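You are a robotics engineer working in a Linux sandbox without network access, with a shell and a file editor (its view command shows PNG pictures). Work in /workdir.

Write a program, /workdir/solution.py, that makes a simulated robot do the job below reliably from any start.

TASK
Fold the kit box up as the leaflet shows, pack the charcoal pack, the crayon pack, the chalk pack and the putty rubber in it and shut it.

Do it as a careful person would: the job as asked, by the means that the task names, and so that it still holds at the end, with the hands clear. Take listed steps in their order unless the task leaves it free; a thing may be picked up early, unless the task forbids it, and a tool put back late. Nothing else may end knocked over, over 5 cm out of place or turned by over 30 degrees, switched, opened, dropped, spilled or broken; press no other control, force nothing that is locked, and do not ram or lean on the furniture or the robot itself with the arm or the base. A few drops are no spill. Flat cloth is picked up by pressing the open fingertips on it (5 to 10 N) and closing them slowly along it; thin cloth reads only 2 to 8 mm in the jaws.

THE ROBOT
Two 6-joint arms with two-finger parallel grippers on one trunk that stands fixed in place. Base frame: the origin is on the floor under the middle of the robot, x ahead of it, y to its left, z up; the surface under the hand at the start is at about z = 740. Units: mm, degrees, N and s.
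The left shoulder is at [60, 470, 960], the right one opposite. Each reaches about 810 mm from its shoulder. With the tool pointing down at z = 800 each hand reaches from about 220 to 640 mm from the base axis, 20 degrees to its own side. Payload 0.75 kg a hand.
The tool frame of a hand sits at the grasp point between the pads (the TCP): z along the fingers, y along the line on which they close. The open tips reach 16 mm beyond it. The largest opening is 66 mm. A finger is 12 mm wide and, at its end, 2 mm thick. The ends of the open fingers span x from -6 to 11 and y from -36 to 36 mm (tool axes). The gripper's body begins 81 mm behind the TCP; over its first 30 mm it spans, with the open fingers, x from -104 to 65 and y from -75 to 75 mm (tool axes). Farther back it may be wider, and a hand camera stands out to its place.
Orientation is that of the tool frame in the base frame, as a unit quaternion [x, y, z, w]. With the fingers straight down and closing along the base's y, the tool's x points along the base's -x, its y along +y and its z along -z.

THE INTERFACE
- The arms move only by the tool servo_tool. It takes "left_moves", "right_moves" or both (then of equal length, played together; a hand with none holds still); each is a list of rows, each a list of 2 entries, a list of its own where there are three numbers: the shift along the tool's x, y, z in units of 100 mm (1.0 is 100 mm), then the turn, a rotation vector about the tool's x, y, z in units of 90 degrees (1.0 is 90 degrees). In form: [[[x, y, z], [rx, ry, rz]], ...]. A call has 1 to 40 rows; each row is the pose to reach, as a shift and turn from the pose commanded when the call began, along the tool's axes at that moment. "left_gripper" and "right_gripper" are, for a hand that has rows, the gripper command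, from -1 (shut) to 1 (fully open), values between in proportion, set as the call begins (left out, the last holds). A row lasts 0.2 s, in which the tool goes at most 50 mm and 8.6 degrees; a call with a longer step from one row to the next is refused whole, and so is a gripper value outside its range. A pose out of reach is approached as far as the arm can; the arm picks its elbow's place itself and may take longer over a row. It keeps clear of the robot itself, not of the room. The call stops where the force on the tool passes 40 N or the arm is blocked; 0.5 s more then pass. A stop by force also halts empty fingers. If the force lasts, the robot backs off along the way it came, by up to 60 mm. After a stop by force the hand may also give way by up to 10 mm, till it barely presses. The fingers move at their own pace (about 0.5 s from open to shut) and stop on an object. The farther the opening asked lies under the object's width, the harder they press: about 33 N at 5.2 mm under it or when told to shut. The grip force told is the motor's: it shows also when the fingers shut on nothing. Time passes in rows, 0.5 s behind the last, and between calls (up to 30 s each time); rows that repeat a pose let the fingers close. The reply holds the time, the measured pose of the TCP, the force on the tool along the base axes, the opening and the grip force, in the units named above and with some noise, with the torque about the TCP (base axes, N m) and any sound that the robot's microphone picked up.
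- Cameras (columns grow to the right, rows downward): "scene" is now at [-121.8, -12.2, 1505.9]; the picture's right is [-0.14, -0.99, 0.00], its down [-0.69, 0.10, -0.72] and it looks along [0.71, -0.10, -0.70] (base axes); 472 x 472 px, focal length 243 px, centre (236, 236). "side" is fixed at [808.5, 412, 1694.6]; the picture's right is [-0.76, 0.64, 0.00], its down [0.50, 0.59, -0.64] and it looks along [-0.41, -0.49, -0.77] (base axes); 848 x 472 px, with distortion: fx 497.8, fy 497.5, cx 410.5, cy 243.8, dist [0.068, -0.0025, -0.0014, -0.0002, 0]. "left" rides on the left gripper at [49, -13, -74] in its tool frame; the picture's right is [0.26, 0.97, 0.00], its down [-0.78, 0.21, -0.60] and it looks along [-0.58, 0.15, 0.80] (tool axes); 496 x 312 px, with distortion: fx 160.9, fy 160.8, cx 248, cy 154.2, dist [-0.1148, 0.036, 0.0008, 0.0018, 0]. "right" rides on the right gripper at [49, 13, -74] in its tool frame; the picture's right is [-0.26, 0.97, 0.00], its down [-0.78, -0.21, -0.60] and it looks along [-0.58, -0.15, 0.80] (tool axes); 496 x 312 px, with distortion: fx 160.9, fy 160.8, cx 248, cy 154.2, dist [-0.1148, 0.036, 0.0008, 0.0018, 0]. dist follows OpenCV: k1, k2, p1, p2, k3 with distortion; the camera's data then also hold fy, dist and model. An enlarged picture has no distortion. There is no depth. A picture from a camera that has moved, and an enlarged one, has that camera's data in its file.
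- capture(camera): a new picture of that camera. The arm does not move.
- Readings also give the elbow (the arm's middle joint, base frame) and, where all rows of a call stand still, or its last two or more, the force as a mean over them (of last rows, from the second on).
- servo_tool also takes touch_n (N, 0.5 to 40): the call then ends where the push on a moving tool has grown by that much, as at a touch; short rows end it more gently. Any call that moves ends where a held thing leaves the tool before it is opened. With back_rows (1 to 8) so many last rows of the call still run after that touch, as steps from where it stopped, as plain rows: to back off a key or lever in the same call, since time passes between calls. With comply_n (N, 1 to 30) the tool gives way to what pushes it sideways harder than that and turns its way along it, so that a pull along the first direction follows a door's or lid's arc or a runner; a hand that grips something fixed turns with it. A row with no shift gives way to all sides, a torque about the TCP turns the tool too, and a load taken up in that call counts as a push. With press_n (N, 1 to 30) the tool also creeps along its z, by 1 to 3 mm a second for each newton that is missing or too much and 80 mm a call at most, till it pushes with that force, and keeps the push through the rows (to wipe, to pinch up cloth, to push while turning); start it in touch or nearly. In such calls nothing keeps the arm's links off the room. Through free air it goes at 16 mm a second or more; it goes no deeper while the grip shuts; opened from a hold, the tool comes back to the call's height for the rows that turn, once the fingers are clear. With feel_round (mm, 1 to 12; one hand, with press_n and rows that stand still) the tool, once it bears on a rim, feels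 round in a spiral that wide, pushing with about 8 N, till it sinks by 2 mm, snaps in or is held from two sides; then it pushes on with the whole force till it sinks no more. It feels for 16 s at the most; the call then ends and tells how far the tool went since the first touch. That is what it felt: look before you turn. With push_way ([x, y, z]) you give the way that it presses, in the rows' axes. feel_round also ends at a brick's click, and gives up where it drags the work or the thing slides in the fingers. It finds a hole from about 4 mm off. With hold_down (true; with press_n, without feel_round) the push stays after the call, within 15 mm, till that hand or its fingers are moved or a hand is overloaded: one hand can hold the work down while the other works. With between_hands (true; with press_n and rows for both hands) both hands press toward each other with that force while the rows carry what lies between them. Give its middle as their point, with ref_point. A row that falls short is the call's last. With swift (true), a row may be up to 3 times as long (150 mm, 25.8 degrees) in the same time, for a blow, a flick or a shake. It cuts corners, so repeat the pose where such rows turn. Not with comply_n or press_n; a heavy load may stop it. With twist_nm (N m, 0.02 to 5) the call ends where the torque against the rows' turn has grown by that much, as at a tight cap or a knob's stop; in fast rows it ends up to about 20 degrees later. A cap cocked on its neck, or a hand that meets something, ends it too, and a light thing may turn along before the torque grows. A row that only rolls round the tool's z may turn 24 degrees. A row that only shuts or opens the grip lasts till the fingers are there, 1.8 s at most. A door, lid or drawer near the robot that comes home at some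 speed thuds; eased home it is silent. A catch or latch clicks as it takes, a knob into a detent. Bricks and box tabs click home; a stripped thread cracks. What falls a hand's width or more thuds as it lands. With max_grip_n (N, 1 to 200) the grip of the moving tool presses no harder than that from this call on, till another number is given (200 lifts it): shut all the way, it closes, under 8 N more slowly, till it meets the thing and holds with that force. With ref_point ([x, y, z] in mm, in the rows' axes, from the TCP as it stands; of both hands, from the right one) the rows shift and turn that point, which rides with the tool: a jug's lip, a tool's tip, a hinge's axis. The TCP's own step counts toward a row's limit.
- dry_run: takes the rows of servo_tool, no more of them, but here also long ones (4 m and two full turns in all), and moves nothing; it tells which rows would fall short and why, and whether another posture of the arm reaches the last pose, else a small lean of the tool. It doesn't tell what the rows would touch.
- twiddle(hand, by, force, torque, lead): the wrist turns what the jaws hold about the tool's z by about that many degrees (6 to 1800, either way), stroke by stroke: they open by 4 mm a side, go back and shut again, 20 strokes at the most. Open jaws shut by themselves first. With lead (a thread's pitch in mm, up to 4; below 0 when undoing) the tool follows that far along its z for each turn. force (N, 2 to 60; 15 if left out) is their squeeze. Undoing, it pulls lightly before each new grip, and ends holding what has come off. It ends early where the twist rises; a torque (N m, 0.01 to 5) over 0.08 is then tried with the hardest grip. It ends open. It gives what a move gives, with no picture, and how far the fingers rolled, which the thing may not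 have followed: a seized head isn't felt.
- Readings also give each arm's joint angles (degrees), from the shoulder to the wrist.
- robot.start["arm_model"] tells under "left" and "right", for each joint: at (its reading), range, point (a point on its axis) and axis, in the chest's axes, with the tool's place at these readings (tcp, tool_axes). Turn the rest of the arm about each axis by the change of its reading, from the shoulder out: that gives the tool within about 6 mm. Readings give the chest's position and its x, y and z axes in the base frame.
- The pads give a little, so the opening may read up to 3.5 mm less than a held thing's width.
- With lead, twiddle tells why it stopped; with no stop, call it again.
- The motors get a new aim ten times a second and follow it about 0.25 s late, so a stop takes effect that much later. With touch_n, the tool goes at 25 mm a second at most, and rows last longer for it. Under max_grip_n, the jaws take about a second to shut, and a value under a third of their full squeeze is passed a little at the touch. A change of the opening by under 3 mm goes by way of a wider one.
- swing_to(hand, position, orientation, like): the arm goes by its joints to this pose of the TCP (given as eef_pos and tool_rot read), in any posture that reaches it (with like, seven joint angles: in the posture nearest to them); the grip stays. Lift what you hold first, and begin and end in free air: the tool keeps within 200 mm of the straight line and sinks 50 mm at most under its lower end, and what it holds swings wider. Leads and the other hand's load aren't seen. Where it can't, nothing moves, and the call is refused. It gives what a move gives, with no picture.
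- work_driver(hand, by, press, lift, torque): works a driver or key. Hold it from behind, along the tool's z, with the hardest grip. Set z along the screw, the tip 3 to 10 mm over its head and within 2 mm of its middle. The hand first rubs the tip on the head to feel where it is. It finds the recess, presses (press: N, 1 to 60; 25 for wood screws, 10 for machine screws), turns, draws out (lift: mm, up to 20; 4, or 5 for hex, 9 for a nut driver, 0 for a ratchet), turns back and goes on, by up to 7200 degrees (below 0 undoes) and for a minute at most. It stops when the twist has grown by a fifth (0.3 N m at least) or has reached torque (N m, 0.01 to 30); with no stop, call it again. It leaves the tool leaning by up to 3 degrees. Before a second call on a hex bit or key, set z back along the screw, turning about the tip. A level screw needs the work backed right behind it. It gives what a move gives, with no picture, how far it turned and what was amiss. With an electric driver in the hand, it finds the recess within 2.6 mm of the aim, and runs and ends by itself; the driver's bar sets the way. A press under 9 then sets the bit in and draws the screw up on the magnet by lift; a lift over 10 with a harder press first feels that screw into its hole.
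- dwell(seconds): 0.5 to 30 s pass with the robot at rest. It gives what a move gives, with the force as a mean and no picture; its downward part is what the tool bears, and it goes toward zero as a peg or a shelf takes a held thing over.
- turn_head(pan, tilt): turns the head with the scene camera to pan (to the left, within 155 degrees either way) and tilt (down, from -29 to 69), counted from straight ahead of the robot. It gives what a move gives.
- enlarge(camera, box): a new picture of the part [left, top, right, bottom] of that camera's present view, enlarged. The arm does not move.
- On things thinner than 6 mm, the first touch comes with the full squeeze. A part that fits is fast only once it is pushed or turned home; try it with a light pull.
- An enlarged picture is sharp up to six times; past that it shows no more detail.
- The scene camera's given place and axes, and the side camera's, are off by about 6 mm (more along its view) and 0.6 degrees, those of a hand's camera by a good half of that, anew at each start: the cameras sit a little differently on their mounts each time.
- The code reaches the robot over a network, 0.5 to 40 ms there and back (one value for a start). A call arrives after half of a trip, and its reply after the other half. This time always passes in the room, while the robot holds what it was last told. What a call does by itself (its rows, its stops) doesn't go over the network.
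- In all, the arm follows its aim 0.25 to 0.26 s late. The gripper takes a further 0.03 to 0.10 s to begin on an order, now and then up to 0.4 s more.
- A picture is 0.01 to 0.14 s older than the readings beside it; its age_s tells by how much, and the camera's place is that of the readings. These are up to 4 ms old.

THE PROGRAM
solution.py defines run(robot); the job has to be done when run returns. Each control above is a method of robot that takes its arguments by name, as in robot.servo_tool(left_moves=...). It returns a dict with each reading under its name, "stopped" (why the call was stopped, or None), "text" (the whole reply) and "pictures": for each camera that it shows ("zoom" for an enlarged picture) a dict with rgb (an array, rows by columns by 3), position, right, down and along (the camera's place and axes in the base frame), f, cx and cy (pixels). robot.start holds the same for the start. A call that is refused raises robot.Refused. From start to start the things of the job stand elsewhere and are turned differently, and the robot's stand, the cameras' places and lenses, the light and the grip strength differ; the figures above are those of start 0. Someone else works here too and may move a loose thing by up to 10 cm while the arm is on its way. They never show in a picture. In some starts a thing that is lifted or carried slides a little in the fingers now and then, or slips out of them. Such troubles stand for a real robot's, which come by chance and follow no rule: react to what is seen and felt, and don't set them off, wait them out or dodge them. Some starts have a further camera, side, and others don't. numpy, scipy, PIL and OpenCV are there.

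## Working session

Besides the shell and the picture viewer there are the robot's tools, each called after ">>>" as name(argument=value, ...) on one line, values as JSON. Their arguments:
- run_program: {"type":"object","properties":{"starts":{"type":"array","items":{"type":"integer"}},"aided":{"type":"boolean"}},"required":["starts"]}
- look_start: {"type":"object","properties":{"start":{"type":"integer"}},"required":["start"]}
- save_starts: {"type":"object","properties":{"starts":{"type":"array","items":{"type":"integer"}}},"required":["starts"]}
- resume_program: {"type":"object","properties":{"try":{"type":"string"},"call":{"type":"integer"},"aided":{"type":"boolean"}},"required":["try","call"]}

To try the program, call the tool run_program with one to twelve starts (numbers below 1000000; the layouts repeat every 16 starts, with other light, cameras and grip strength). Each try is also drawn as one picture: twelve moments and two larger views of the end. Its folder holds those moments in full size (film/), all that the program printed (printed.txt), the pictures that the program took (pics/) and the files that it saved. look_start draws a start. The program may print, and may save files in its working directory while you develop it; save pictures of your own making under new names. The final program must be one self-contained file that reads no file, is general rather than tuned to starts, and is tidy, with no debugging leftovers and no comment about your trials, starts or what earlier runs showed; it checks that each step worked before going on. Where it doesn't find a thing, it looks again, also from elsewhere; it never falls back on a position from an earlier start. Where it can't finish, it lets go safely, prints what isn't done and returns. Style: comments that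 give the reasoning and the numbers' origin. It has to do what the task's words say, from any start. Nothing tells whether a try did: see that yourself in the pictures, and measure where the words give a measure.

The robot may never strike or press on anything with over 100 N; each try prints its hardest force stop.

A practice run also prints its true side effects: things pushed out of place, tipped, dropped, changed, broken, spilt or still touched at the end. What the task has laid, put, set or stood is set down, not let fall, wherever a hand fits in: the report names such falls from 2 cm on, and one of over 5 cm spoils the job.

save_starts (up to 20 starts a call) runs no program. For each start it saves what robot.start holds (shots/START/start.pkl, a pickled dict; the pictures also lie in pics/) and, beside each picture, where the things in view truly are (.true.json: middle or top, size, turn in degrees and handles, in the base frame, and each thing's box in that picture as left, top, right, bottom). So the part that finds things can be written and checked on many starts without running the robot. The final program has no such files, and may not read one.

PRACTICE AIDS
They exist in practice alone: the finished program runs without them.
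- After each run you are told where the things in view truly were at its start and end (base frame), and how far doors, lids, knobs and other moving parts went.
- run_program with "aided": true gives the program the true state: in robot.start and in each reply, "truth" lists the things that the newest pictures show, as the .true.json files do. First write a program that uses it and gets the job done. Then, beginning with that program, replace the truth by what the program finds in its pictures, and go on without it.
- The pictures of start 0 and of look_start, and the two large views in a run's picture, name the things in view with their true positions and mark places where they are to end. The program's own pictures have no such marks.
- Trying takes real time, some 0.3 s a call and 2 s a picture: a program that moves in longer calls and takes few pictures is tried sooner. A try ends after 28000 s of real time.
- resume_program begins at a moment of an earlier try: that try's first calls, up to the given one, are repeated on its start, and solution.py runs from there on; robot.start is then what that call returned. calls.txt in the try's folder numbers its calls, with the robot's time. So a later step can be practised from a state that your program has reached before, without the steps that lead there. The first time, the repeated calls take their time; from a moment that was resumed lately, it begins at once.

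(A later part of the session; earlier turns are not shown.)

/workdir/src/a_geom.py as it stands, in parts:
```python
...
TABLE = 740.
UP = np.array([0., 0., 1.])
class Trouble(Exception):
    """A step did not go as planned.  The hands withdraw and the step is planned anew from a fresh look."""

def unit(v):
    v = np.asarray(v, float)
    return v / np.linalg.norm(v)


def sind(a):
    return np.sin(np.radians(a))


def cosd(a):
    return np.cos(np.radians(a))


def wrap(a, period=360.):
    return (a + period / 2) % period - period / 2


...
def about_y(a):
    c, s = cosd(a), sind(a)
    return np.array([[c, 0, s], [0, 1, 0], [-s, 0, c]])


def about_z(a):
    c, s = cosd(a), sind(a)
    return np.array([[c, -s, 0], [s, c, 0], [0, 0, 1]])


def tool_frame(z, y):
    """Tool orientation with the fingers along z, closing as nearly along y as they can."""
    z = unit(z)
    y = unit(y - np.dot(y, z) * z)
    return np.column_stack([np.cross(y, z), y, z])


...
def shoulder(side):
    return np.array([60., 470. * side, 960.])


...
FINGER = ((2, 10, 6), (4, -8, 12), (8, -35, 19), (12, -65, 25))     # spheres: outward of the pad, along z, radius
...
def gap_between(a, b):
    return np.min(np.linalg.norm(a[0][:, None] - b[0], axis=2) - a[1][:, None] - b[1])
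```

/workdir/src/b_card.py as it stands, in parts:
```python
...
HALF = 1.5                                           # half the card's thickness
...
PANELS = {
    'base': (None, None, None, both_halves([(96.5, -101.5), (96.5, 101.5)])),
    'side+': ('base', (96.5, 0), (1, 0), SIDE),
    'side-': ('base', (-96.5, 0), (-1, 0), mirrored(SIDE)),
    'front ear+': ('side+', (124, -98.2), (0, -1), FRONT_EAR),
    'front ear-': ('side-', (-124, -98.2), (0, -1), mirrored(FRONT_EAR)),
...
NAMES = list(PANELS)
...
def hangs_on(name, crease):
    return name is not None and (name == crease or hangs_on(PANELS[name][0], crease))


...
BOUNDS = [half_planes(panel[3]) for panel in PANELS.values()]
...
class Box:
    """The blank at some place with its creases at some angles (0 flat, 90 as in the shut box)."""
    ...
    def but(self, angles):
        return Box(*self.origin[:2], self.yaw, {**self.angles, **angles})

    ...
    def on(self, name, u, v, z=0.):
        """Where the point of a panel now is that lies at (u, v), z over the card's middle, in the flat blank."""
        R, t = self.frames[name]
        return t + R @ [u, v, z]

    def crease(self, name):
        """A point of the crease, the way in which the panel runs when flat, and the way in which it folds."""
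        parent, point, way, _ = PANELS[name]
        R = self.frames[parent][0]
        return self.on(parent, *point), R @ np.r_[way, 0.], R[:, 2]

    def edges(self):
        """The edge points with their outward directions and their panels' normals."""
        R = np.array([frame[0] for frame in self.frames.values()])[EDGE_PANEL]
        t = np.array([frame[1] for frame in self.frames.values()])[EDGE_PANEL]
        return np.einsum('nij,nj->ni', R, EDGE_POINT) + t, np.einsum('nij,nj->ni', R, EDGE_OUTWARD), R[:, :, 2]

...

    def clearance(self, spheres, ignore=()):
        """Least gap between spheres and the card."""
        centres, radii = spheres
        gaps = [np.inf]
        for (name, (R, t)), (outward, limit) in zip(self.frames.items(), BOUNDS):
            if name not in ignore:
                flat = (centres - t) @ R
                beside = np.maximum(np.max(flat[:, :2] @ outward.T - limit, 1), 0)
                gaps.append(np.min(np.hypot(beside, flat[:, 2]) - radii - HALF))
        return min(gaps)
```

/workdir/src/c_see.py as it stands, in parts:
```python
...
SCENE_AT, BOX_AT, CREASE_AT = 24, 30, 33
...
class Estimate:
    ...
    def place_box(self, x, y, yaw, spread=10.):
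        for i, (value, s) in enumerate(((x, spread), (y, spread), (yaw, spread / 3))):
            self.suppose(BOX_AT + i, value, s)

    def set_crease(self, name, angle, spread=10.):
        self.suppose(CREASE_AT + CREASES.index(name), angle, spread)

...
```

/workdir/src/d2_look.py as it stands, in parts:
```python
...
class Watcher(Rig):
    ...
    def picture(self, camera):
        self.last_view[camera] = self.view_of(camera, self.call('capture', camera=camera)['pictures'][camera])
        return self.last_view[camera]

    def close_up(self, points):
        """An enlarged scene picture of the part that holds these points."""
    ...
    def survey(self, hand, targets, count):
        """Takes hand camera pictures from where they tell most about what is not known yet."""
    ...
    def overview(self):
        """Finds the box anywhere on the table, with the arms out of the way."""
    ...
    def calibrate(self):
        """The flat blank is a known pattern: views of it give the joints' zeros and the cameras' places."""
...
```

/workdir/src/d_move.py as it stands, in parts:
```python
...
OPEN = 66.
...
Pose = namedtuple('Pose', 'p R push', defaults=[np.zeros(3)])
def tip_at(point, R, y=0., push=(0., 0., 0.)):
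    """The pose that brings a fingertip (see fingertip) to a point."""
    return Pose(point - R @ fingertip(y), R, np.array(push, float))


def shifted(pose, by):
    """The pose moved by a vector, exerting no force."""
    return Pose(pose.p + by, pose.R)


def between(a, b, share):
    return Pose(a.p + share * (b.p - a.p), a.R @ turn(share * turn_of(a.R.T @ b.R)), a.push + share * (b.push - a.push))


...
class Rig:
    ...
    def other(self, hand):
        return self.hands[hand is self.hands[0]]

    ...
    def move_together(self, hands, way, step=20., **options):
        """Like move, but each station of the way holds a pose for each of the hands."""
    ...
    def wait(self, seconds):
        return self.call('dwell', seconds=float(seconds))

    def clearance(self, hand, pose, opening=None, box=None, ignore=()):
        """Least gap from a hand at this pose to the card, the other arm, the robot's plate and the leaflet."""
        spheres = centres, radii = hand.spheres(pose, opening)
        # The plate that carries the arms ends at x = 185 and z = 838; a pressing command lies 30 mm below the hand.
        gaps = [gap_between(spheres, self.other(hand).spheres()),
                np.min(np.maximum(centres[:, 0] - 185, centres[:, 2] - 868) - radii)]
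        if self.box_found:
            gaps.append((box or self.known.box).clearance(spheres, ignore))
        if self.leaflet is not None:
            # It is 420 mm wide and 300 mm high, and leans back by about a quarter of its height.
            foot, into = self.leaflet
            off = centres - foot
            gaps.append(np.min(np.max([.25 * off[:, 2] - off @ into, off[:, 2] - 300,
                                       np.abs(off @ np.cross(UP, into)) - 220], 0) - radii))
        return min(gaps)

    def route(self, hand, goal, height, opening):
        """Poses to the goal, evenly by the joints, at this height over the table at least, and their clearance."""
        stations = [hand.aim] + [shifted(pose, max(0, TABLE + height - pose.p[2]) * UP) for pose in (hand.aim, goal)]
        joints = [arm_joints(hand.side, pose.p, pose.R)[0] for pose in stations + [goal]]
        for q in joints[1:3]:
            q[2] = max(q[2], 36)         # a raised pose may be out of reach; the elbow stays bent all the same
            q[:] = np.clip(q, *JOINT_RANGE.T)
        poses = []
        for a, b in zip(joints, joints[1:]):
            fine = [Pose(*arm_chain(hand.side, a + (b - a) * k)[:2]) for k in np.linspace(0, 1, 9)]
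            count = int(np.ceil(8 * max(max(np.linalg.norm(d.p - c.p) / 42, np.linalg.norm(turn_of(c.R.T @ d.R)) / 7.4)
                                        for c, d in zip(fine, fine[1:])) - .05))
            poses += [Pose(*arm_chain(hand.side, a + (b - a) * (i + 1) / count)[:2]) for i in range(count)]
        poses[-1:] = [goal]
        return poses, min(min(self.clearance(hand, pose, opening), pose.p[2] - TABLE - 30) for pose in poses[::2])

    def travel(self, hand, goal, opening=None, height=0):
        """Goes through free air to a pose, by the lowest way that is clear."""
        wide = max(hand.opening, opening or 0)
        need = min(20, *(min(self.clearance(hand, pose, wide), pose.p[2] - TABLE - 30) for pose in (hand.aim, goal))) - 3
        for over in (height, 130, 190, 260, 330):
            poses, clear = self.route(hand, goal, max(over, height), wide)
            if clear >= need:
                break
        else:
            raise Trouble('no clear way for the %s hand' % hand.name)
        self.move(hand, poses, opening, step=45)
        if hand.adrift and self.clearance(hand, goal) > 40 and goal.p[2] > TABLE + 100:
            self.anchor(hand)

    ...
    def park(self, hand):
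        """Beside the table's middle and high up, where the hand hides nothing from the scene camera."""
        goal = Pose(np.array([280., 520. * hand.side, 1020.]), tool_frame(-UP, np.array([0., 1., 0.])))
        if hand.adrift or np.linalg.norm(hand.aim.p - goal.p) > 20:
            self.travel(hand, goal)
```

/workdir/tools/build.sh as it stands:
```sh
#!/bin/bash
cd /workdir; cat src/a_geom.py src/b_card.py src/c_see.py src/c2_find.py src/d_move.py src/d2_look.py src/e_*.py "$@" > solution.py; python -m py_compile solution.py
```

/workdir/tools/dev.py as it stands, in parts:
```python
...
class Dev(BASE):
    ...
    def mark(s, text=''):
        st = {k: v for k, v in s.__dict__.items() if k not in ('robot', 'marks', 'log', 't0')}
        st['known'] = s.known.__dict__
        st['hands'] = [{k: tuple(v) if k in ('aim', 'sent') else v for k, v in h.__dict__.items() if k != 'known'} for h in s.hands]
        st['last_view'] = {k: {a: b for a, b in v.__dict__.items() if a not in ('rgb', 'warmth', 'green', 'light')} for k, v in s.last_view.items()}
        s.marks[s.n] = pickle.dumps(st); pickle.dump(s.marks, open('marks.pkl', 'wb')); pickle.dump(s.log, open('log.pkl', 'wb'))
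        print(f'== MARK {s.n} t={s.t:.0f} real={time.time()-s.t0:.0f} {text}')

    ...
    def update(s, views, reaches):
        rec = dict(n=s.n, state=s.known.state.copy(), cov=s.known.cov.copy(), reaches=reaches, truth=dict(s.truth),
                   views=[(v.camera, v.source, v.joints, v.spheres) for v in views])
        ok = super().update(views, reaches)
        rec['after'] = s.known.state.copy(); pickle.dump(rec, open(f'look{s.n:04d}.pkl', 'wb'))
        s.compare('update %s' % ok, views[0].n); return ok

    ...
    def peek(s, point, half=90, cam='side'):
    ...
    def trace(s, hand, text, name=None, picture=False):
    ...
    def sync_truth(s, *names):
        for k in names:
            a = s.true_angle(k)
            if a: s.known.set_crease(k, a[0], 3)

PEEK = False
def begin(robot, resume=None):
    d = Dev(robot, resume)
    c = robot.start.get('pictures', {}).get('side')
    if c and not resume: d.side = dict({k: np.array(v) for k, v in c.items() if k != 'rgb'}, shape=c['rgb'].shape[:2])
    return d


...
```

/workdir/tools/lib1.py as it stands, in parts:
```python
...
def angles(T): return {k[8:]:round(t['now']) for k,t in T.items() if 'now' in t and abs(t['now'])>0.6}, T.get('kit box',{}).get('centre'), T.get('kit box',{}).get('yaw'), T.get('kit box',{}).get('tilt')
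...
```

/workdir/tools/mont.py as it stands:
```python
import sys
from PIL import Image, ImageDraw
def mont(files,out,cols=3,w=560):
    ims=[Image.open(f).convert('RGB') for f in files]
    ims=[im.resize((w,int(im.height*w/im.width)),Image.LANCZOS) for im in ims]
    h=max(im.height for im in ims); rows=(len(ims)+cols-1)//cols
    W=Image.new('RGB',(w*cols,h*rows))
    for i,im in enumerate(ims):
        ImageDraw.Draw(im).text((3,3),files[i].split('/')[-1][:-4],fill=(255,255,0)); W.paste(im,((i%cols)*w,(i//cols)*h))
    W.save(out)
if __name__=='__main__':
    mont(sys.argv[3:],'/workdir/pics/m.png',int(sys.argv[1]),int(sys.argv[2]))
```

View /workdir/pics/m.png

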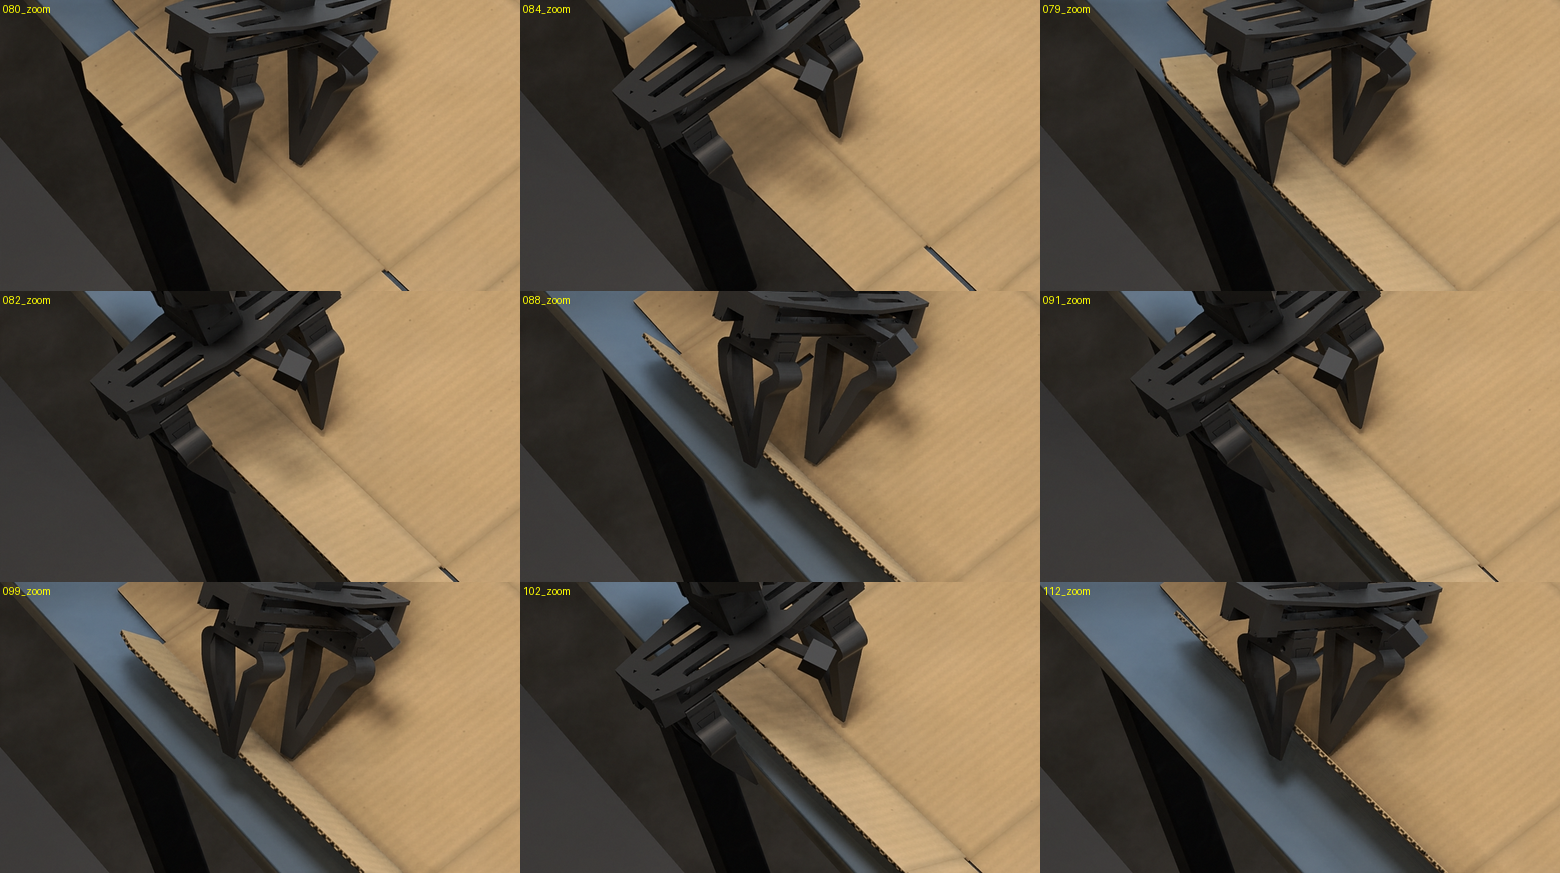

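```bash
cd /workdir; mkdir -p old; cp src/e_job.py old/e_job_single.py
python - <<'E'
import re
s=open('src/d_move.py').read()
a=s.index("    def clearance(self, hand, pose"); b=s.index("    def route(")
s=s[:a]+'''    def room(self, spheres, box=None, touched=()):
        """Least gap from a hand to the table, the robot's plate, the leaflet and the card that it is not to touch."""
        centres, radii = spheres
        fingers = 2 * len(FINGER)
        # The plate that carries the arms ends at x = 185 and z = 838; a pressing command lies 30 mm below the hand.
        gaps = [np.min(centres[fingers:, 2] - radii[fingers:]) - TABLE,
                np.min(np.maximum(centres[:, 0] - 185, centres[:, 2] - 868) - radii)]
        if self.box_found:
            for name, each in (box or self.known.box).gaps(spheres).items():
                gaps.append(np.min(each[fingers * (name in touched):]))
        if self.leaflet is not None:
            # It is 420 mm wide and 300 mm high, and leans back by about a quarter of its height.
            foot, into = self.leaflet
            off = centres - foot
            gaps.append(np.min(np.max([.25 * off[:, 2] - off @ into, off[:, 2] - 300,
                                       np.abs(off @ np.cross(UP, into)) - 220], 0) - radii))
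        return min(gaps)

    def clearance(self, hand, pose, opening=None):
        """Least gap from a hand at this pose to anything, the other arm included."""
        spheres = hand.spheres(pose, opening)
        return min(self.room(spheres), gap_between(spheres, self.other(hand).spheres()))

'''+s[b:]
open('src/d_move.py','w').write(s)
s=open('src/b_card.py').read()
a=s.index("    def clearance(self, spheres")
s=s[:a]+'''    def gaps(self, spheres):
        """For each panel, its gaps to the spheres."""
        centres, radii = spheres
        gaps = {}
        for (name, (R, t)), (outward, limit) in zip(self.frames.items(), BOUNDS):
            flat = (centres - t) @ R
            beside = np.maximum(np.max(flat[:, :2] @ outward.T - limit, 1), 0)
            gaps[name] = np.hypot(beside, flat[:, 2]) - radii - HALF
        return gaps

'''
open('src/b_card.py','w').write(s)
E
cat > src/e_job.py <<'E'

# ---------------------------------------------------------------------------------------------------- folding
CARD_TOP = 2 * HALF
HOLD = 18.                                           # N with which one hand holds the card down for the other
SPRING = 6.                                          # N mm per degree that a long crease is bent beyond its set
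# A way for one hand to do something: poses to be checked, each with the box as it will be then, and their maker.
Plan = namedtuple('Plan', 'hand stations opening cost make', defaults=[None])


def held_for(angle):
    """A crease that is held for 8 s springs back to 0.63 of the angle, less 5 degrees."""
    return (angle + 5) / .63


def rest_after(held):
    return .63 * held - 5


def leaning(hand, point, leans, swings=(0,), headings=(0, 90, 180, 270)):
    """Orientations that lean toward the hand's shoulder or swing from there, each with a small cost."""
    for lean, swing, heading in product(leans, swings, headings):
        if lean or not swing:
            away = about_z(swing) @ unit((point - shoulder(hand.side)) * [1, 1, 0])
            yield tool_frame(away * sind(lean) - UP * cosd(lean), np.cross(UP, away)) @ about_z(heading), lean / 15


def shut_tip(point, R, push=(0., 0., 0.)):
    """The pose that brings the lowest corner of the shut fingers' end (11 by 4 mm) down on a point."""
    return tip_at(point + (5.5 * abs(R[2, 0]) + 2 * abs(R[2, 1])) * UP, R, 0, push)


class Folder(Watcher):

    def ranked(self, plans, touched):
        """The plans within reach as (worth, plan, spheres), those with most room to joint limits and things first."""
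        found = []
        for plan in plans:
            margin = min(plan.hand.margin(pose) for pose, _ in plan.stations)
            if margin > 0:
                spheres = [plan.hand.spheres(pose, plan.opening) for pose, _ in plan.stations]
                room = min(self.room(each, box, touched) for each, (_, box) in zip(spheres, plan.stations))
                if room > -4:
                    found.append((min(margin, 10) + min(room, 15) - plan.cost, plan, spheres))
        return sorted(found, key=lambda entry: -entry[0])

    def best(self, plans, touched=()):
        for _, plan, _ in self.ranked(plans, touched):
            return plan
        raise Trouble('no hand can get there')

    def best_pair(self, strokes, touched, holds, pressed):
        """The stroke for one hand and the hold for the other that have most room, also to each other."""
        strokes, holds, best = self.ranked(strokes, touched), self.ranked(holds, pressed), (-np.inf,)
        for (worth, stroke, spheres), (more, hold, fixed) in product(strokes, holds):
            if hold.hand is not stroke.hand and worth + more + 20 > best[0]:
                gap = min(gap_between(each, fixed[0]) for each in spheres)
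                if gap > 2 and worth + more + min(gap, 20) > best[0]:
                    best = worth + more + min(gap, 20), stroke, hold
        if len(best) == 1:
            raise Trouble('the two hands cannot get there together')
        return best[1:]

    def holds(self, panel, spots, boxes):
        """Ways to press a shut hand on a panel at one of the spots (u, v, cost), while the box passes these states."""
        for hand, (u, v, cost) in product(self.hands, spots):
            point = boxes[0].on(panel, u, v, HALF)
            for R, more in leaning(hand, point, (0, 20, 35, 45), (0, 35, -35)):
                yield Plan(hand, [(shut_tip(point, R), box) for box in boxes], 0, cost + more)

    def bring(self, goals):
        """Takes hands to their goals (hand, pose, opening); a hand that is in the way is parked first."""
        for hand, pose, opening in goals:
            try:
                self.travel(hand, pose, opening)
            except NoWay:
                self.park(self.other(hand))
                self.travel(hand, pose, opening)
        for hand, pose, opening in goals:
            if np.linalg.norm(hand.aim.p - pose.p) > 1:
                self.travel(hand, pose, opening)

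    def held_move(self, hand, hold, way, opening=None, step=10., **options):
        """Moves a hand while the other presses on the card and takes up most of the sideways push."""
        if opening is not None:
            hand.opening = opening
            options[hand.name + '_gripper'] = float(np.clip(2 * opening / OPEN - 1, -1, 1))
        return self.move_together([hand, self.other(hand)], [
            [pose, hold._replace(push=-HOLD * UP - .6 * pose.push * [1, 1, 0])] for pose in way], step, **options)

    def take_places(self, stroke, hold, first):
        """Brings the holding hand down on the card and the other to the first pose of its stroke."""
        spot = hold.stations[0][0]
        self.bring([(hold.hand, backed(spot), 0), (stroke.hand, backed(first), stroke.opening)])
        self.move_together([stroke.hand, hold.hand], [[shifted(first, 8 * UP), shifted(spot, 8 * UP)], [first, spot]], 18)
        self.held_move(stroke.hand, spot, [first])
        return spot

    def let_go(self):
        self.move_together(self.hands, [[shifted(hand.aim, 0) for hand in self.hands],
                                        [backed(hand.aim) for hand in self.hands]], 25)

    def drag(self, x, y, yaw):
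        """Slides the box to a place under one shut hand at each end; fingers hold better on card than card on table."""
        box = self.known.box
        goal = Box(x, y, box.yaw + wrap(yaw - box.yaw), box.angles)
        stages = [Box(*(box.origin + (goal.origin - box.origin) * k)[:2], box.yaw + (goal.yaw - box.yaw) * k, box.angles)
                  for k in np.linspace(0, 1, 4)]
        ways = []
        for hand in self.hands:
            at_front = hand.side * box.way(0, -1)[1] > 0
            plans = [Plan(hand, [(shut_tip(b.at(u, v, CARD_TOP), about_z(b.yaw - stages[1].yaw) @ R), b) for b in stages],
                          0, cost + abs(u) / 25 + (v in (-60, 200)))
                     for u, v in product((-50, 0, 50), (-130, -60) if at_front else (200, 300))
                     for R, cost in leaning(hand, stages[1].at(u, v), (0, 15, 30))]
            ways.append([pose for pose, _ in self.best(plans, NAMES).stations])
        self.bring([(hand, backed(way[0]), 0) for hand, way in zip(self.hands, ways)])
        way = list(zip(*ways))
        self.move_together(self.hands, [[shifted(pose, 8 * UP) for pose in way[0]], way[0]], step=15)
        pulls = [unit(b.p - a.p + 1e-6) * min(1, np.linalg.norm(b.p - a.p) / 10) for a, b in zip(way[0], way[-1])]
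        self.move_together(self.hands, [[pose._replace(push=-15 * UP) for pose in way[0]]] + [
            [pose._replace(push=6 * pull - 15 * UP) for pose, pull in zip(row, pulls)] for row in way], step=14)
        self.let_go()
        self.known.place_box(*goal.origin[:2], goal.yaw, 15)

    def raise_panel(self, name, width, spots, hold_spots, wanted):
        """Bends a panel up from the table and on over, so that it springs back to the wanted angle.

        The pad of one finger of an open hand pushes the free edge.  A flat panel offers only its cut edge, so that is
        first lifted by friction; it then stays high enough for the fingertip to get under it.
        """
        box, parent = self.known.box, PANELS[name][0]
        hinge, out, _ = box.crease(name)
        start, held = box.angles[name], held_for(wanted)

        def maker(spot, flip, lean, tilt, opening):
            R = tool_frame(-out * sind(tilt) - UP * cosd(tilt), flip * (out * cosd(tilt) - UP * sind(tilt))) @ about_y(lean)
            face = out * sind(tilt + 4) + UP * cosd(tilt + 4)            # the pad leans out by 4 degrees

            def pose(angle, depth, along=0., across=0.):
                """The fingertip reaches depth mm past the edge, and pushes along the panel and across it."""
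                e, n = out * cosd(angle) + UP * sind(angle), UP * cosd(angle) - out * sind(angle)
                tip = hinge + spot * np.cross(UP, out) + width * e - HALF * n - depth * (face if angle < 86 - tilt else e)
                tip[2] = max(tip[2], TABLE)
                return tip_at(tip + 5.5 * abs(sind(lean)) * (face if angle < 90 else n * -1), R, flip * opening / 2,
                              across * n - along * e)
            return pose

        stages = [(angle, box.but({name: angle})) for angle in (start, 60, 105, held)]
        stroke, hold = self.best_pair(
            [Plan(hand, [(make(angle, 13), b) for angle, b in stages], opening,
                  abs(lean) / 10 + cost + (20 - tilt) / 5, make)
             for hand, (spot, cost), flip, lean, (tilt, opening) in product(
                self.hands, spots, (1, -1), (0, 20, -20, 35, -35), ((7, OPEN), (13, 32), (20, 22)))
             for make in [maker(spot, flip, lean, tilt, opening)]], [n for n in NAMES if hangs_on(n, name)] + [parent],
            self.holds(parent, hold_spots, [b for _, b in stages]), [parent])
        hand, pose = stroke.hand, stroke.make
        spot = self.take_places(stroke, hold, shifted(pose(start, 13), 8 * out + 2 * UP))
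        self.trace(hand, 'placed', name, True)
        if start < 7:
            edge = pose(0, 0)
            self.held_move(hand, spot, [Pose(edge.p + 6 * out, edge.R, -3 * UP), edge._replace(push=-2 * UP - 3 * out),
                                        pose(0, 0, 11, -1)], step=3)
            self.trace(hand, 'at edge', name)
            self.held_move(hand, spot, [pose(angle, 0, 11, SPRING * angle / width) for angle in range(0, 37, 4)], step=4)
            self.wait(2)
            self.trace(hand, 'cracked', name, True)
            start = 13
            self.held_move(hand, spot, [shifted(pose(25, 0), 6 * out), shifted(pose(start, 13), 9 * out)])
            self.trace(hand, 'under', name, True)
        arc = np.linspace(start, held, int((held - start) / 8) + 2)
        lever = width - 13
        self.held_move(hand, spot, [pose(angle, 13, 5 * (angle < 55), SPRING * min(angle - start, held - wanted) / lever)
                                    for angle in arc], step=8)
        self.trace(hand, 'swept', name, True)
        self.wait(8)
        self.trace(hand, 'held %.0f' % held, name, True)
        self.trace(hold.hand, 'holder')
        self.held_move(hand, spot, [pose(angle, 13) for angle in np.linspace(held, wanted - 15, 7)], step=14)
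        self.trace(hand, 'back', name, True)
        self.let_go()
        self.known.set_crease(name, wanted, 12)
        self.known.place_box(*self.known.state[BOX_AT:CREASE_AT], 5)
        return hand
E
python - <<'E'
s=open('/workdir/src/d_move.py').read()
s=s.replace('''def between(a, b, share):''','''def backed(pose):
    """The pose from which a hand comes down on the work and to which it withdraws: its tips clear the 53 mm walls."""
    return shifted(pose, 70 * UP - 15 * pose.R[:, 2])


def between(a, b, share):''')
s=s.replace("raise Trouble('no clear way for","raise NoWay('no clear way for")
open('/workdir/src/d_move.py','w').write(s)
s=open('/workdir/src/a_geom.py').read()
s=s.replace('''def unit(v):''','''class NoWay(Trouble):
    """Something stands in a hand's way."""


def unit(v):''')
open('/workdir/src/a_geom.py','w').write(s)
E
cat > tools/x1.py <<'E'
@quiet
def run(robot):
    global PEEK
    d = begin(robot, ('025', 50)) if robot.start['t'] else begin(robot)
    if not d.n: d.calibrate(); d.drag(405, 80, 180)
    for name, k in (('side+', 1), ('side-', -1)):
        h = d.raise_panel(name, 53, [(s, abs(s) / 15) for s in (0, -30, 30, -60, 60)],
                          [(k * u, v, abs(v) / 15 + abs(u) / 30) for u in (10, -30) for v in (0, 30, -30, 60, -60)], 90)
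        at = d.known.box.crease(name)[0] + 20 * UP
        d.peek(at); d.sync_truth(name)
        views = [d.picture(k.name) for k in d.hands]
        assert d.update(views, (12, 8, 5, 3)); d.mark(name)
E
tools/build.sh tools/dev.py tools/x1.py && time python tools/mock2.py 4; cat /tmp/mock/trace.txt
```

```text
mock ok, t= 133.89999999999998 calls 80
[33] update True box [412.2  36.4] -164.9
[43] l placed: err [0.6 0.3 2. ] F [0. 0. 2.] w 66.0 side+=?
[44] l at edge: err [-5.7 -1.4  4.3] F [0.  0.  4.1] w 66.0
[47] l cracked: err [-6.3 -1.8 -0.1] F [0. 0. 0.] w 66.0 side+=?
[49] l under: err [ 0. -0.  4.] F [0. 0. 4.] w 66.0 side+=?
[51] l swept: err [-0.4 -3.8 -6.5] F [0. 0. 0.] w 66.0 side+=?
[53] l held 151: err [-0.4 -3.8 -6.5] F [0. 0. 0.] w 66.0 side+=?
[53] r holder: err [10.1  5.4 -0.5] F [ 0.   0.  26.7] w 0.0
[55] l back: err [ 0.1 -0.1 -0.1] F [0. 0. 0.] w 66.0 side+=?
[59] update True box [405.   79.3] -179.9
== MARK 59 t=96 real=15 side+
[64] l placed: err [ 0.6 -0.3  0.3] F [0. 0. 1.] w 66.0 side-=?
[65] l at edge: err [6.9 2.8 2.8] F [0. 0. 8.] w 66.0
[68] l cracked: err [ 9.9  1.4 -8.7] F [0. 0. 0.] w 66.0 side-=?
[70] l under: err [-0.  -0.2  2.3] F [0.  0.  2.4] w 66.0 side-=?
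[72] l swept: err [ 6.4 -2.5 -9.5] F [0. 0. 0.] w 66.0 side-=?
[74] l held 151: err [ 6.4 -2.5 -9.5] F [0. 0. 0.] w 66.0 side-=?
[74] r holder: err [ 3.5  7.2 -2.3] F [ 0.   0.  21.5] w 0.0
[76] l back: err [ 0. -0. -0.] F [0. 0. 0.] w 66.0 side-=?
[80] update True box [404.8  80.2] -179.9
== MARK 80 t=134 real=22 side-
real	0m23.079s
user	0m33.260s
sys	0m0.920s
```

>>> resume_program(try="025_start4", call=50, aided=true)

```text
start 4: the program ran to its end; ended at 213 s after 43 calls; force stops 0; side effects: none; picture: runs/028_start4/film.png
truly, at the start (base frame, mm): kit box middle [412.0, 35.0, 741.0], turned -165.0 degrees; charcoal pack middle [512.0, 430.0, 749.0], turned -65.0 degrees; kit box inside top [413.0, 33.0, 743.0], turned -165.0 degrees; crayon pack middle [650.0, 365.0, 748.0], turned 138.0 degrees; chalk pack middle [631.0, -557.0, 750.0], turned 45.0 degrees; putty rubber middle [500.0, -499.0, 749.0], turned 42.0 degrees; kit box front wall middle [378.0, 158.0, 741.0], turned to -0.0 degrees (shut 90.0, open 0.0); kit box wall top middle [370.0, 187.0, 741.0], turned to -0.0 degrees (shut 90.0, open 0.0); kit box right lid wing middle [371.0, -241.0, 741.0], turned to 0.0 degrees (shut 90.0, open 0.0); kit box right back ear middle [328.0, -121.0, 741.0], turned to 0.0 degrees (shut 90.0, open 0.0); kit box inner wall middle [362.0, 215.0, 741.0], turned to 0.0 degrees (shut 90.0, open 0.0); kit box lid middle [479.0, -207.0, 741.0], turned to 0.0 degrees (shut 90.0, open 0.0); kit box left front ear middle [497.0, 190.0, 741.0], turned to -0.0 degrees (shut 90.0, open 0.0); kit box back wall middle [447.0, -89.0, 741.0], turned to -0.0 degrees (shut 90.0, open 0.0); kit box right front ear middle [260.0, 125.0,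 741.0], turned to -0.0 degrees (shut 90.0, open 0.0); kit box left side middle [531.0, 68.0, 741.0], turned to 0.0 degrees (shut 90.0, open 0.0)
truly, at the end (base frame, mm): kit box middle [410.0, 78.0, 741.0], turned -175.0 degrees; charcoal pack middle [512.0, 430.0, 749.0], turned -65.0 degrees; kit box inside top [410.0, 76.0, 743.0], turned -175.0 degrees; crayon pack middle [650.0, 365.0, 748.0], turned 138.0 degrees; chalk pack middle [631.0, -557.0, 750.0], turned 45.0 degrees; putty rubber middle [500.0, -499.0, 749.0], turned 42.0 degrees; kit box left side middle [511.0, 86.0, 768.0], turned to 80.5 degrees (shut 90.0, open 0.0); kit box right side middle [288.0, 67.0, 745.0], turned to 8.6 degrees (shut 90.0, open 0.0); kit box left front ear middle [500.0, 213.0, 768.0], turned to -0.9 degrees (shut 90.0, open 0.0); kit box back wall middle [421.0, -50.0, 742.0], turned to 0.0 degrees (shut 90.0, open 0.0); kit box right back ear middle [298.0, -60.0, 745.0], turned to 0.0 degrees (shut 90.0, open 0.0); kit box front wall middle [399.0, 205.0, 742.0], turned to 0.2 degrees (shut 90.0, open 0.0); kit box left back ear middle [522.0, -41.0, 768.0], turned to -0.9 degrees (shut 90.0, open 0.0); kit box right front ear middle [277.0, 194.0, 745.0], turned to 0.0 degrees (shut 90.0, open 0.0); kit box wall top middle [397.0, 235.0, 742.0], turned to 0.2 degrees (shut 90.0, open 0.0); kit box inner wall middle [394.0, 264.0, 742.0], turned to -0.0 degrees (shut 90.0, open 0.0)
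truly, parts that move: kit box front wall turns from 90 (shut) to 0 (open) degrees: -0 at the start, -0 to 0.4 on the way, 0.2 at the end; kit box wall top turns from 90 (shut) to 0 (open) degrees: -0 at the start, -0 to 0.2 on the way, 0.2 at the end; kit box right lid wing turns from 90 (shut) to 0 (open) degrees: 0 at the start, 0 to 0 on the way, 0 at the end; kit box right back ear turns from 90 (shut) to 0 (open) degrees: 0 at the start, 0 to 0 on the way, 0 at the end; kit box inner wall turns from 90 (shut) to 0 (open) degrees: 0 at the start, 0 to 0 on the way, -0 at the end; kit box lid turns from 90 (shut) to 0 (open) degrees: 0 at the start, -0.1 to 0 on the way, 0 at the end; kit box left front ear turns from 90 (shut) to 0 (open) degrees: -0 at the start, -4.3 to -0 on the way, -0.9 at the end; kit box back wall turns from 90 (shut) to 0 (open) degrees: -0 at the start, -0 to 0.1 on the way, 0 at the end
```

```bash
cd /workdir; cat runs/028_start4/trace.txt; python tools/mont.py 4 400 runs/028_start4/pics/*zoom.png
```

```text
[55] l placed: err [ 0.9 -0.6 -0.6] F [0.6 1.  3.8] w 65.9 side+=0 box [409.0, 75.0, 741.0] -177.0 0
[56] l at edge: err [-1.  -0.8 -1. ] F [ 7.8 -8.5  2.4] w 65.9
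[59] l cracked: err [-7.6 -1.   0.8] F [ 1.1 -1.  -4.7] w 65.9 side+=0 box [409.0, 75.0, 741.0] -177.0 0
[61] l under: err [ 0.2 -1.8 -0.6] F [-0.3  1.3  3.2] w 65.9 side+=0 box [409.0, 75.0, 741.0] -177.0 0
[63] l swept: err [-1.1 -3.1 -7.1] F [ 6.  -7.6  2. ] w 65.9 side+=9 box [415.0, 74.0, 741.0] -178.0 0
[65] l held 151: err [-2.9 -2.2 -7.1] F [ 3.6 -5.1  2.7] w 65.9 side+=9 box [415.0, 74.0, 741.0] -178.0 0
[65] r holder: err [-3.3  0.6 -1.8] F [-0.1  3.9 15.1] w 0.0
[67] l back: err [-1.3 -0.5 -0.5] F [-5.8 10.  -3.7] w 65.9 side+=9 box [415.0, 74.0, 741.0] -178.0 0
[71] update True box [411.9  73.8] -177.6 true [414.0, 73.0] -178.0 tilt 0 | side+ 9/9
== MARK 71 t=172 real=51 side+
[77] l placed: err [-0.3 -0.1 -0.8] F [ 9.4 -6.   4. ] w 65.9 side-=0 box [414.0, 73.0, 741.0] -178.0 0
[78] l at edge: err [ 0.2 -0.6  0.9] F [-6.8  0.4 -2.2] w 65.9
[81] l cracked: err [  9.5   0.9 -10. ] F [-11.    7.8  -4.3] w 65.9 side-=3 box [412.0, 76.0, 741.0] -176.0 0
[83] l under: err [-0.8  0.   0.9] F [12.  -7.4  4.7] w 65.8 side-=3 box [412.0, 76.0, 741.0] -176.0 0
[85] l swept: err [-4.7 -1.1  5.1] F [-9.4  3.3  5.8] w 66.1 side-=135 box [410.0, 78.0, 741.0] -175.0 0
[87] l held 151: err [-3.8 -1.3  4.2] F [-7.4  2.6  4.8] w 66.1 side-=137 box [410.0, 78.0, 741.0] -175.0 0
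[87] r holder: err [ 3.1 -3.8 -0.2] F [ 7.5  5.6 18.1] w 0.0
[89] l back: err [-0.1 -0.8 -1.7] F [10.1 -6.3  1.9] w 66.1 side-=81 box [410.0, 78.0, 741.0] -175.0 0
[93] update True box [409.6  77.6] -175.0 true [410.0, 78.0] -175.0 tilt 0 | side+ 10/9 | side- 81/80
== MARK 93 t=213 real=110 side-
```

View /workdir/pics/m.png

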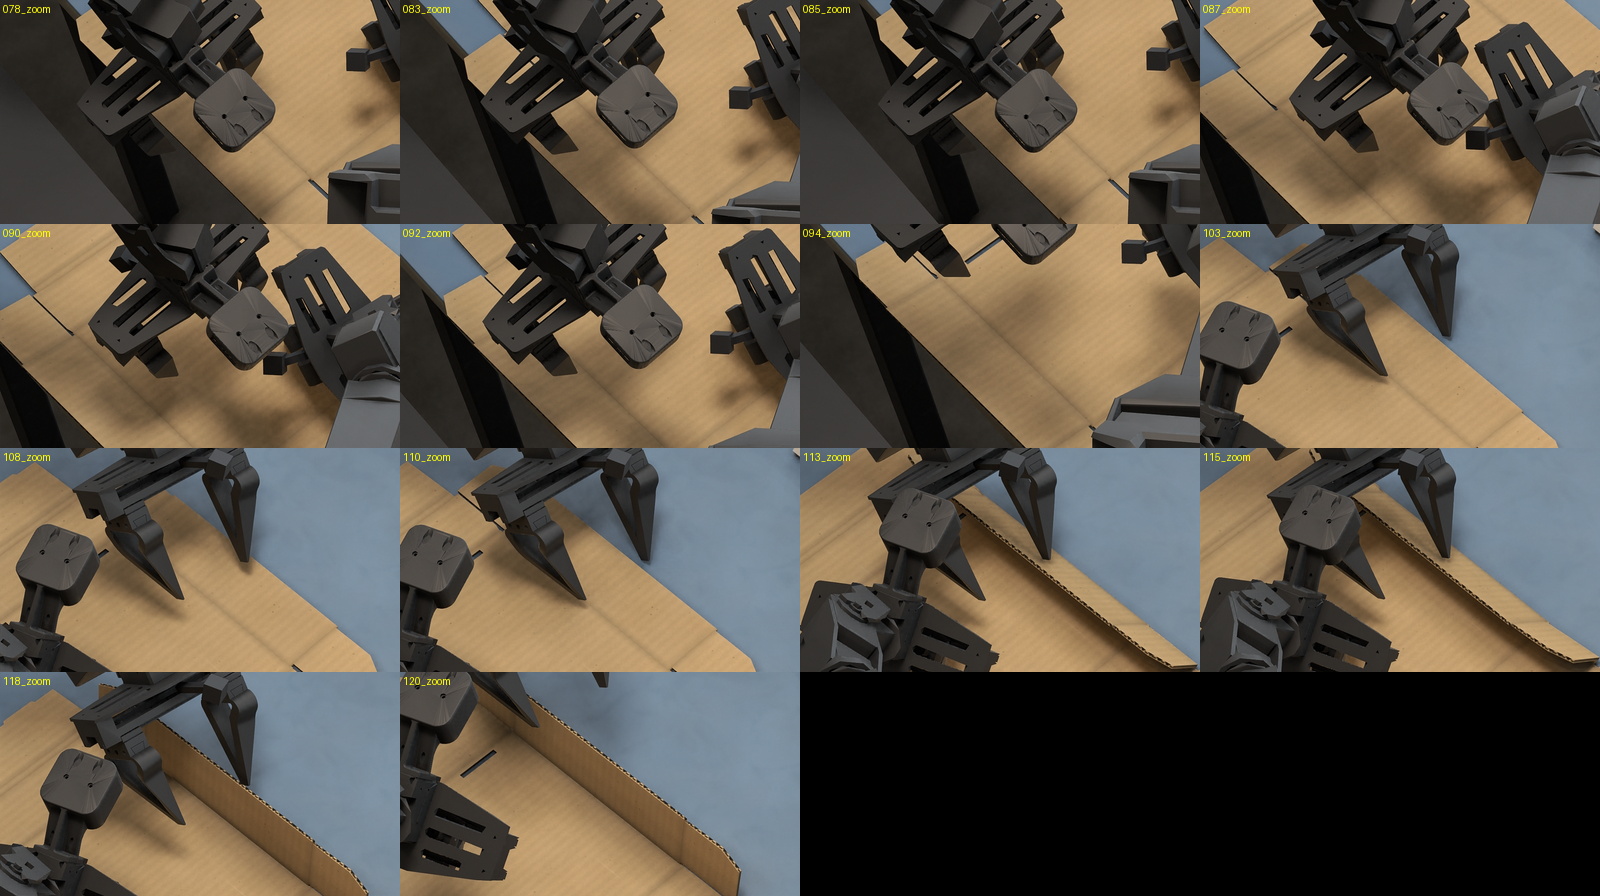

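```bash
cd /workdir; cat > tools/x1.py <<'E'
def crack_test(self, name, width, spot, hold_spots, lean_set, tilt, opening, P, steps):
    box, parent = self.known.box, PANELS[name][0]
    hinge, out, _ = box.crease(name)
    def maker(flip, lean):
        R = tool_frame(-out * sind(tilt) - UP * cosd(tilt), flip * (out * cosd(tilt) - UP * sind(tilt))) @ about_y(lean)
        def pose(angle, along=0., across=0.):
            e, n = out * cosd(angle) + UP * sind(angle), UP * cosd(angle) - out * sind(angle)
            tip = hinge + spot * np.cross(UP, out) + width * e - HALF * n
            return tip_at(tip + 5.5 * abs(sind(lean)) * UP, R, flip * opening / 2, across * n - along * e)
        return pose
    stroke, hold = self.best_pair([Plan(hand, [(make(0), box)], opening, abs(lean) / 2, (make, flip, lean)) for hand, flip, lean in product(self.hands, (1, -1), lean_set) for make in [maker(flip, lean)]],
        [n for n in NAMES if hangs_on(n, name)] + [parent], self.holds(parent, hold_spots, [box]), [parent])
    hand, (pose, flip, lean) = stroke.hand, stroke.make
    print('---', name, hand.name, 'flip', flip, 'lean', lean, 'tilt', tilt, 'P', P)
    edge = pose(0)
    spot_ = self.take_places(stroke, hold, shifted(edge, 7 * out + 2 * UP))
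    self.held_move(hand, spot_, [Pose(edge.p + 6 * out, edge.R, -4 * UP)], step=3)
    self.trace(hand, 'table')
    self.held_move(hand, spot_, [edge._replace(push=-3 * UP - 3 * out), pose(0, P, -2)], step=3)
    self.trace(hand, 'at edge', name, True); self.trace(hold.hand, 'holder')
    for a in steps:
        if a < 0: self.wait(-a)
        else: self.held_move(hand, spot_, [pose(a, P, SPRING * a / width)], step=8)
        self.trace(hand, 'step %d' % a, name, True)
    self.held_move(hand, spot_, [shifted(hand.aim, 10 * out)])
    self.trace(hand, 'rest', name, True)
    self.let_go()

@quiet
def run(robot):
    d = begin(robot, ('025', 50)) if robot.start['t'] else begin(robot)
    if not d.n: d.calibrate(); d.drag(405, 80, 180)
    L = (0, 10, -10, 20, -20, 30, -30, 40, -40)
    crack_test(d, 'side+', 53, 0, [(-20, v, abs(v) / 5) for v in (0, 30, -30, 60)], L, 7, 66, 16, (5, -3, 10, -3, 16, -3, 24, 32))
    crack_test(d, 'side-', 53, 0, [(20, v, abs(v) / 5) for v in (0, 30, -30, 60)], L, 7, 66, 16, (5, -3, 10, -3, 16, -3, 24, 32))
    crack_test(d, 'wing+', 45, 0, [(-20, v, abs(v - 266) / 5) for v in (266, 230, 200)], L, 20, 30, 16, (5, -3, 10, -3, 16, -3, 24, 32))
    crack_test(d, 'wing-', 45, 0, [(20, v, abs(v - 266) / 5) for v in (266, 230, 200)], L, 7, 66, 16, (30,))
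    crack_test(d, 'flap', 45, 0, [(u, v, abs(u) / 5) for u in (0, 30) for v in (266, 230, 200)], L, 35, 30, 16, (5, -3, 10, -3, 16, -3, 24, 32))
E
tools/build.sh tools/dev.py tools/x1.py && time python tools/mock2.py 4; grep -E -A3 "Trace|Error|Trouble" /tmp/mock/trace.txt; grep -e --- /tmp/mock/trace.txt
```

```text
Traceback (most recent call last):
  File "<string>", line 1178, in run
  File "<string>", line 1218, in run
  File "<string>", line 1193, in crack_test
  File "<string>", line 940, in best_pair
Trouble: the two hands cannot get there together

mock ok, t= 128.50000000000003 calls 92
Traceback (most recent call last):
  File "<string>", line 1178, in run
  File "<string>", line 1218, in run
  File "<string>", line 1193, in crack_test
--
Trouble: the two hands cannot get there together

--- side+ left flip -1 lean 0 tilt 7 P 16
--- side- left flip -1 lean 20 tilt 7 P 16
real	0m22.637s
user	0m34.302s
sys	0m0.985s
```

```bash
cd /workdir; python - <<'E'
s=open('tools/x1.py').read()
s=s.replace("    crack_test(d, 'wing+'","""    d.drag(405, 200, 180); d.overview(); d.update([d.close_up(d.known.box.edges()[0])] + d.survey(d.hands[1], [d.known.box.at(0, 266)], 2), (20, 12, 8, 5, 3)); d.mark('lid')
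    crack_test(d, 'wing+'""")
open('tools/x1.py','w').write(s)
E
tools/build.sh tools/dev.py tools/x1.py && time python tools/mock2.py 4; grep -E -A3 "Trace|Error|Trouble" /tmp/mock/trace.txt; grep -e --- /tmp/mock/trace.txt
```

```text
Traceback (most recent call last):
  File "<string>", line 1178, in run
  File "<string>", line 1219, in run
  File "<string>", line 1193, in crack_test
  File "<string>", line 940, in best_pair
Trouble: the two hands cannot get there together

mock ok, t= 154.4 calls 106
Traceback (most recent call last):
  File "<string>", line 1178, in run
  File "<string>", line 1219, in run
  File "<string>", line 1193, in crack_test
--
Trouble: the two hands cannot get there together

--- side+ left flip -1 lean 0 tilt 7 P 16
--- side- left flip -1 lean 20 tilt 7 P 16
real	0m24.425s
user	0m37.216s
sys	0m0.911s
```

```bash
cd /workdir; python - <<'E'
s=open('tools/x1.py').read()
s=s.replace("L, 20, 30, 16, (5, -3, 10, -3, 16, -3, 24, 32))\n    crack_test(d, 'wing-'","L, 7, 66, 16, (30,))\n    crack_test(d, 'wing-'").replace("for v in (266, 230, 200)], L, 7, 66, 16, (30,))\n    crack_test(d, 'flap'","for v in (266, 230, 200)], L, 20, 30, 16, (5, -3, 10, -3, 16, -3, 24, 32))\n    crack_test(d, 'flap'")
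open('tools/x1.py','w').write(s)
E
tools/build.sh tools/dev.py tools/x1.py && time python tools/mock2.py 4; grep -E -A3 "Trace|Error|Trouble" /tmp/mock/trace.txt; grep -e --- /tmp/mock/trace.txt
```

```text
Traceback (most recent call last):
  File "<string>", line 1178, in run
  File "<string>", line 1220, in run
  File "<string>", line 1193, in crack_test
  File "<string>", line 940, in best_pair
Trouble: the two hands cannot get there together

mock ok, t= 172.29999999999998 calls 118
Traceback (most recent call last):
  File "<string>", line 1178, in run
  File "<string>", line 1220, in run
  File "<string>", line 1193, in crack_test
--
Trouble: the two hands cannot get there together

--- side+ left flip -1 lean 0 tilt 7 P 16
--- side- left flip -1 lean 20 tilt 7 P 16
--- wing+ right flip 1 lean 0 tilt 7 P 16
real	0m27.153s
user	0m43.236s
sys	0m1.081s
```

```bash
cd /workdir; sed -i 's/L, 20, 30, 16/L, 12, 36, 16/; s/d.drag(405, 200, 180)/d.drag(400, 170, 180)/' tools/x1.py
tools/build.sh tools/dev.py tools/x1.py && time python tools/mock2.py 4; grep -E -A3 "Trace|Error|Trouble" /tmp/mock/trace.txt; grep -e --- /tmp/mock/trace.txt
```

```text
mock ok, t= 242.09999999999988 calls 174
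--- side+ left flip -1 lean 0 tilt 7 P 16
--- side- left flip -1 lean 20 tilt 7 P 16
--- wing+ right flip 1 lean 0 tilt 7 P 16
--- wing- right flip 1 lean 20 tilt 12 P 16
--- flap right flip 1 lean 0 tilt 35 P 16
real	0m42.937s
user	1m11.962s
sys	0m1.655s
```

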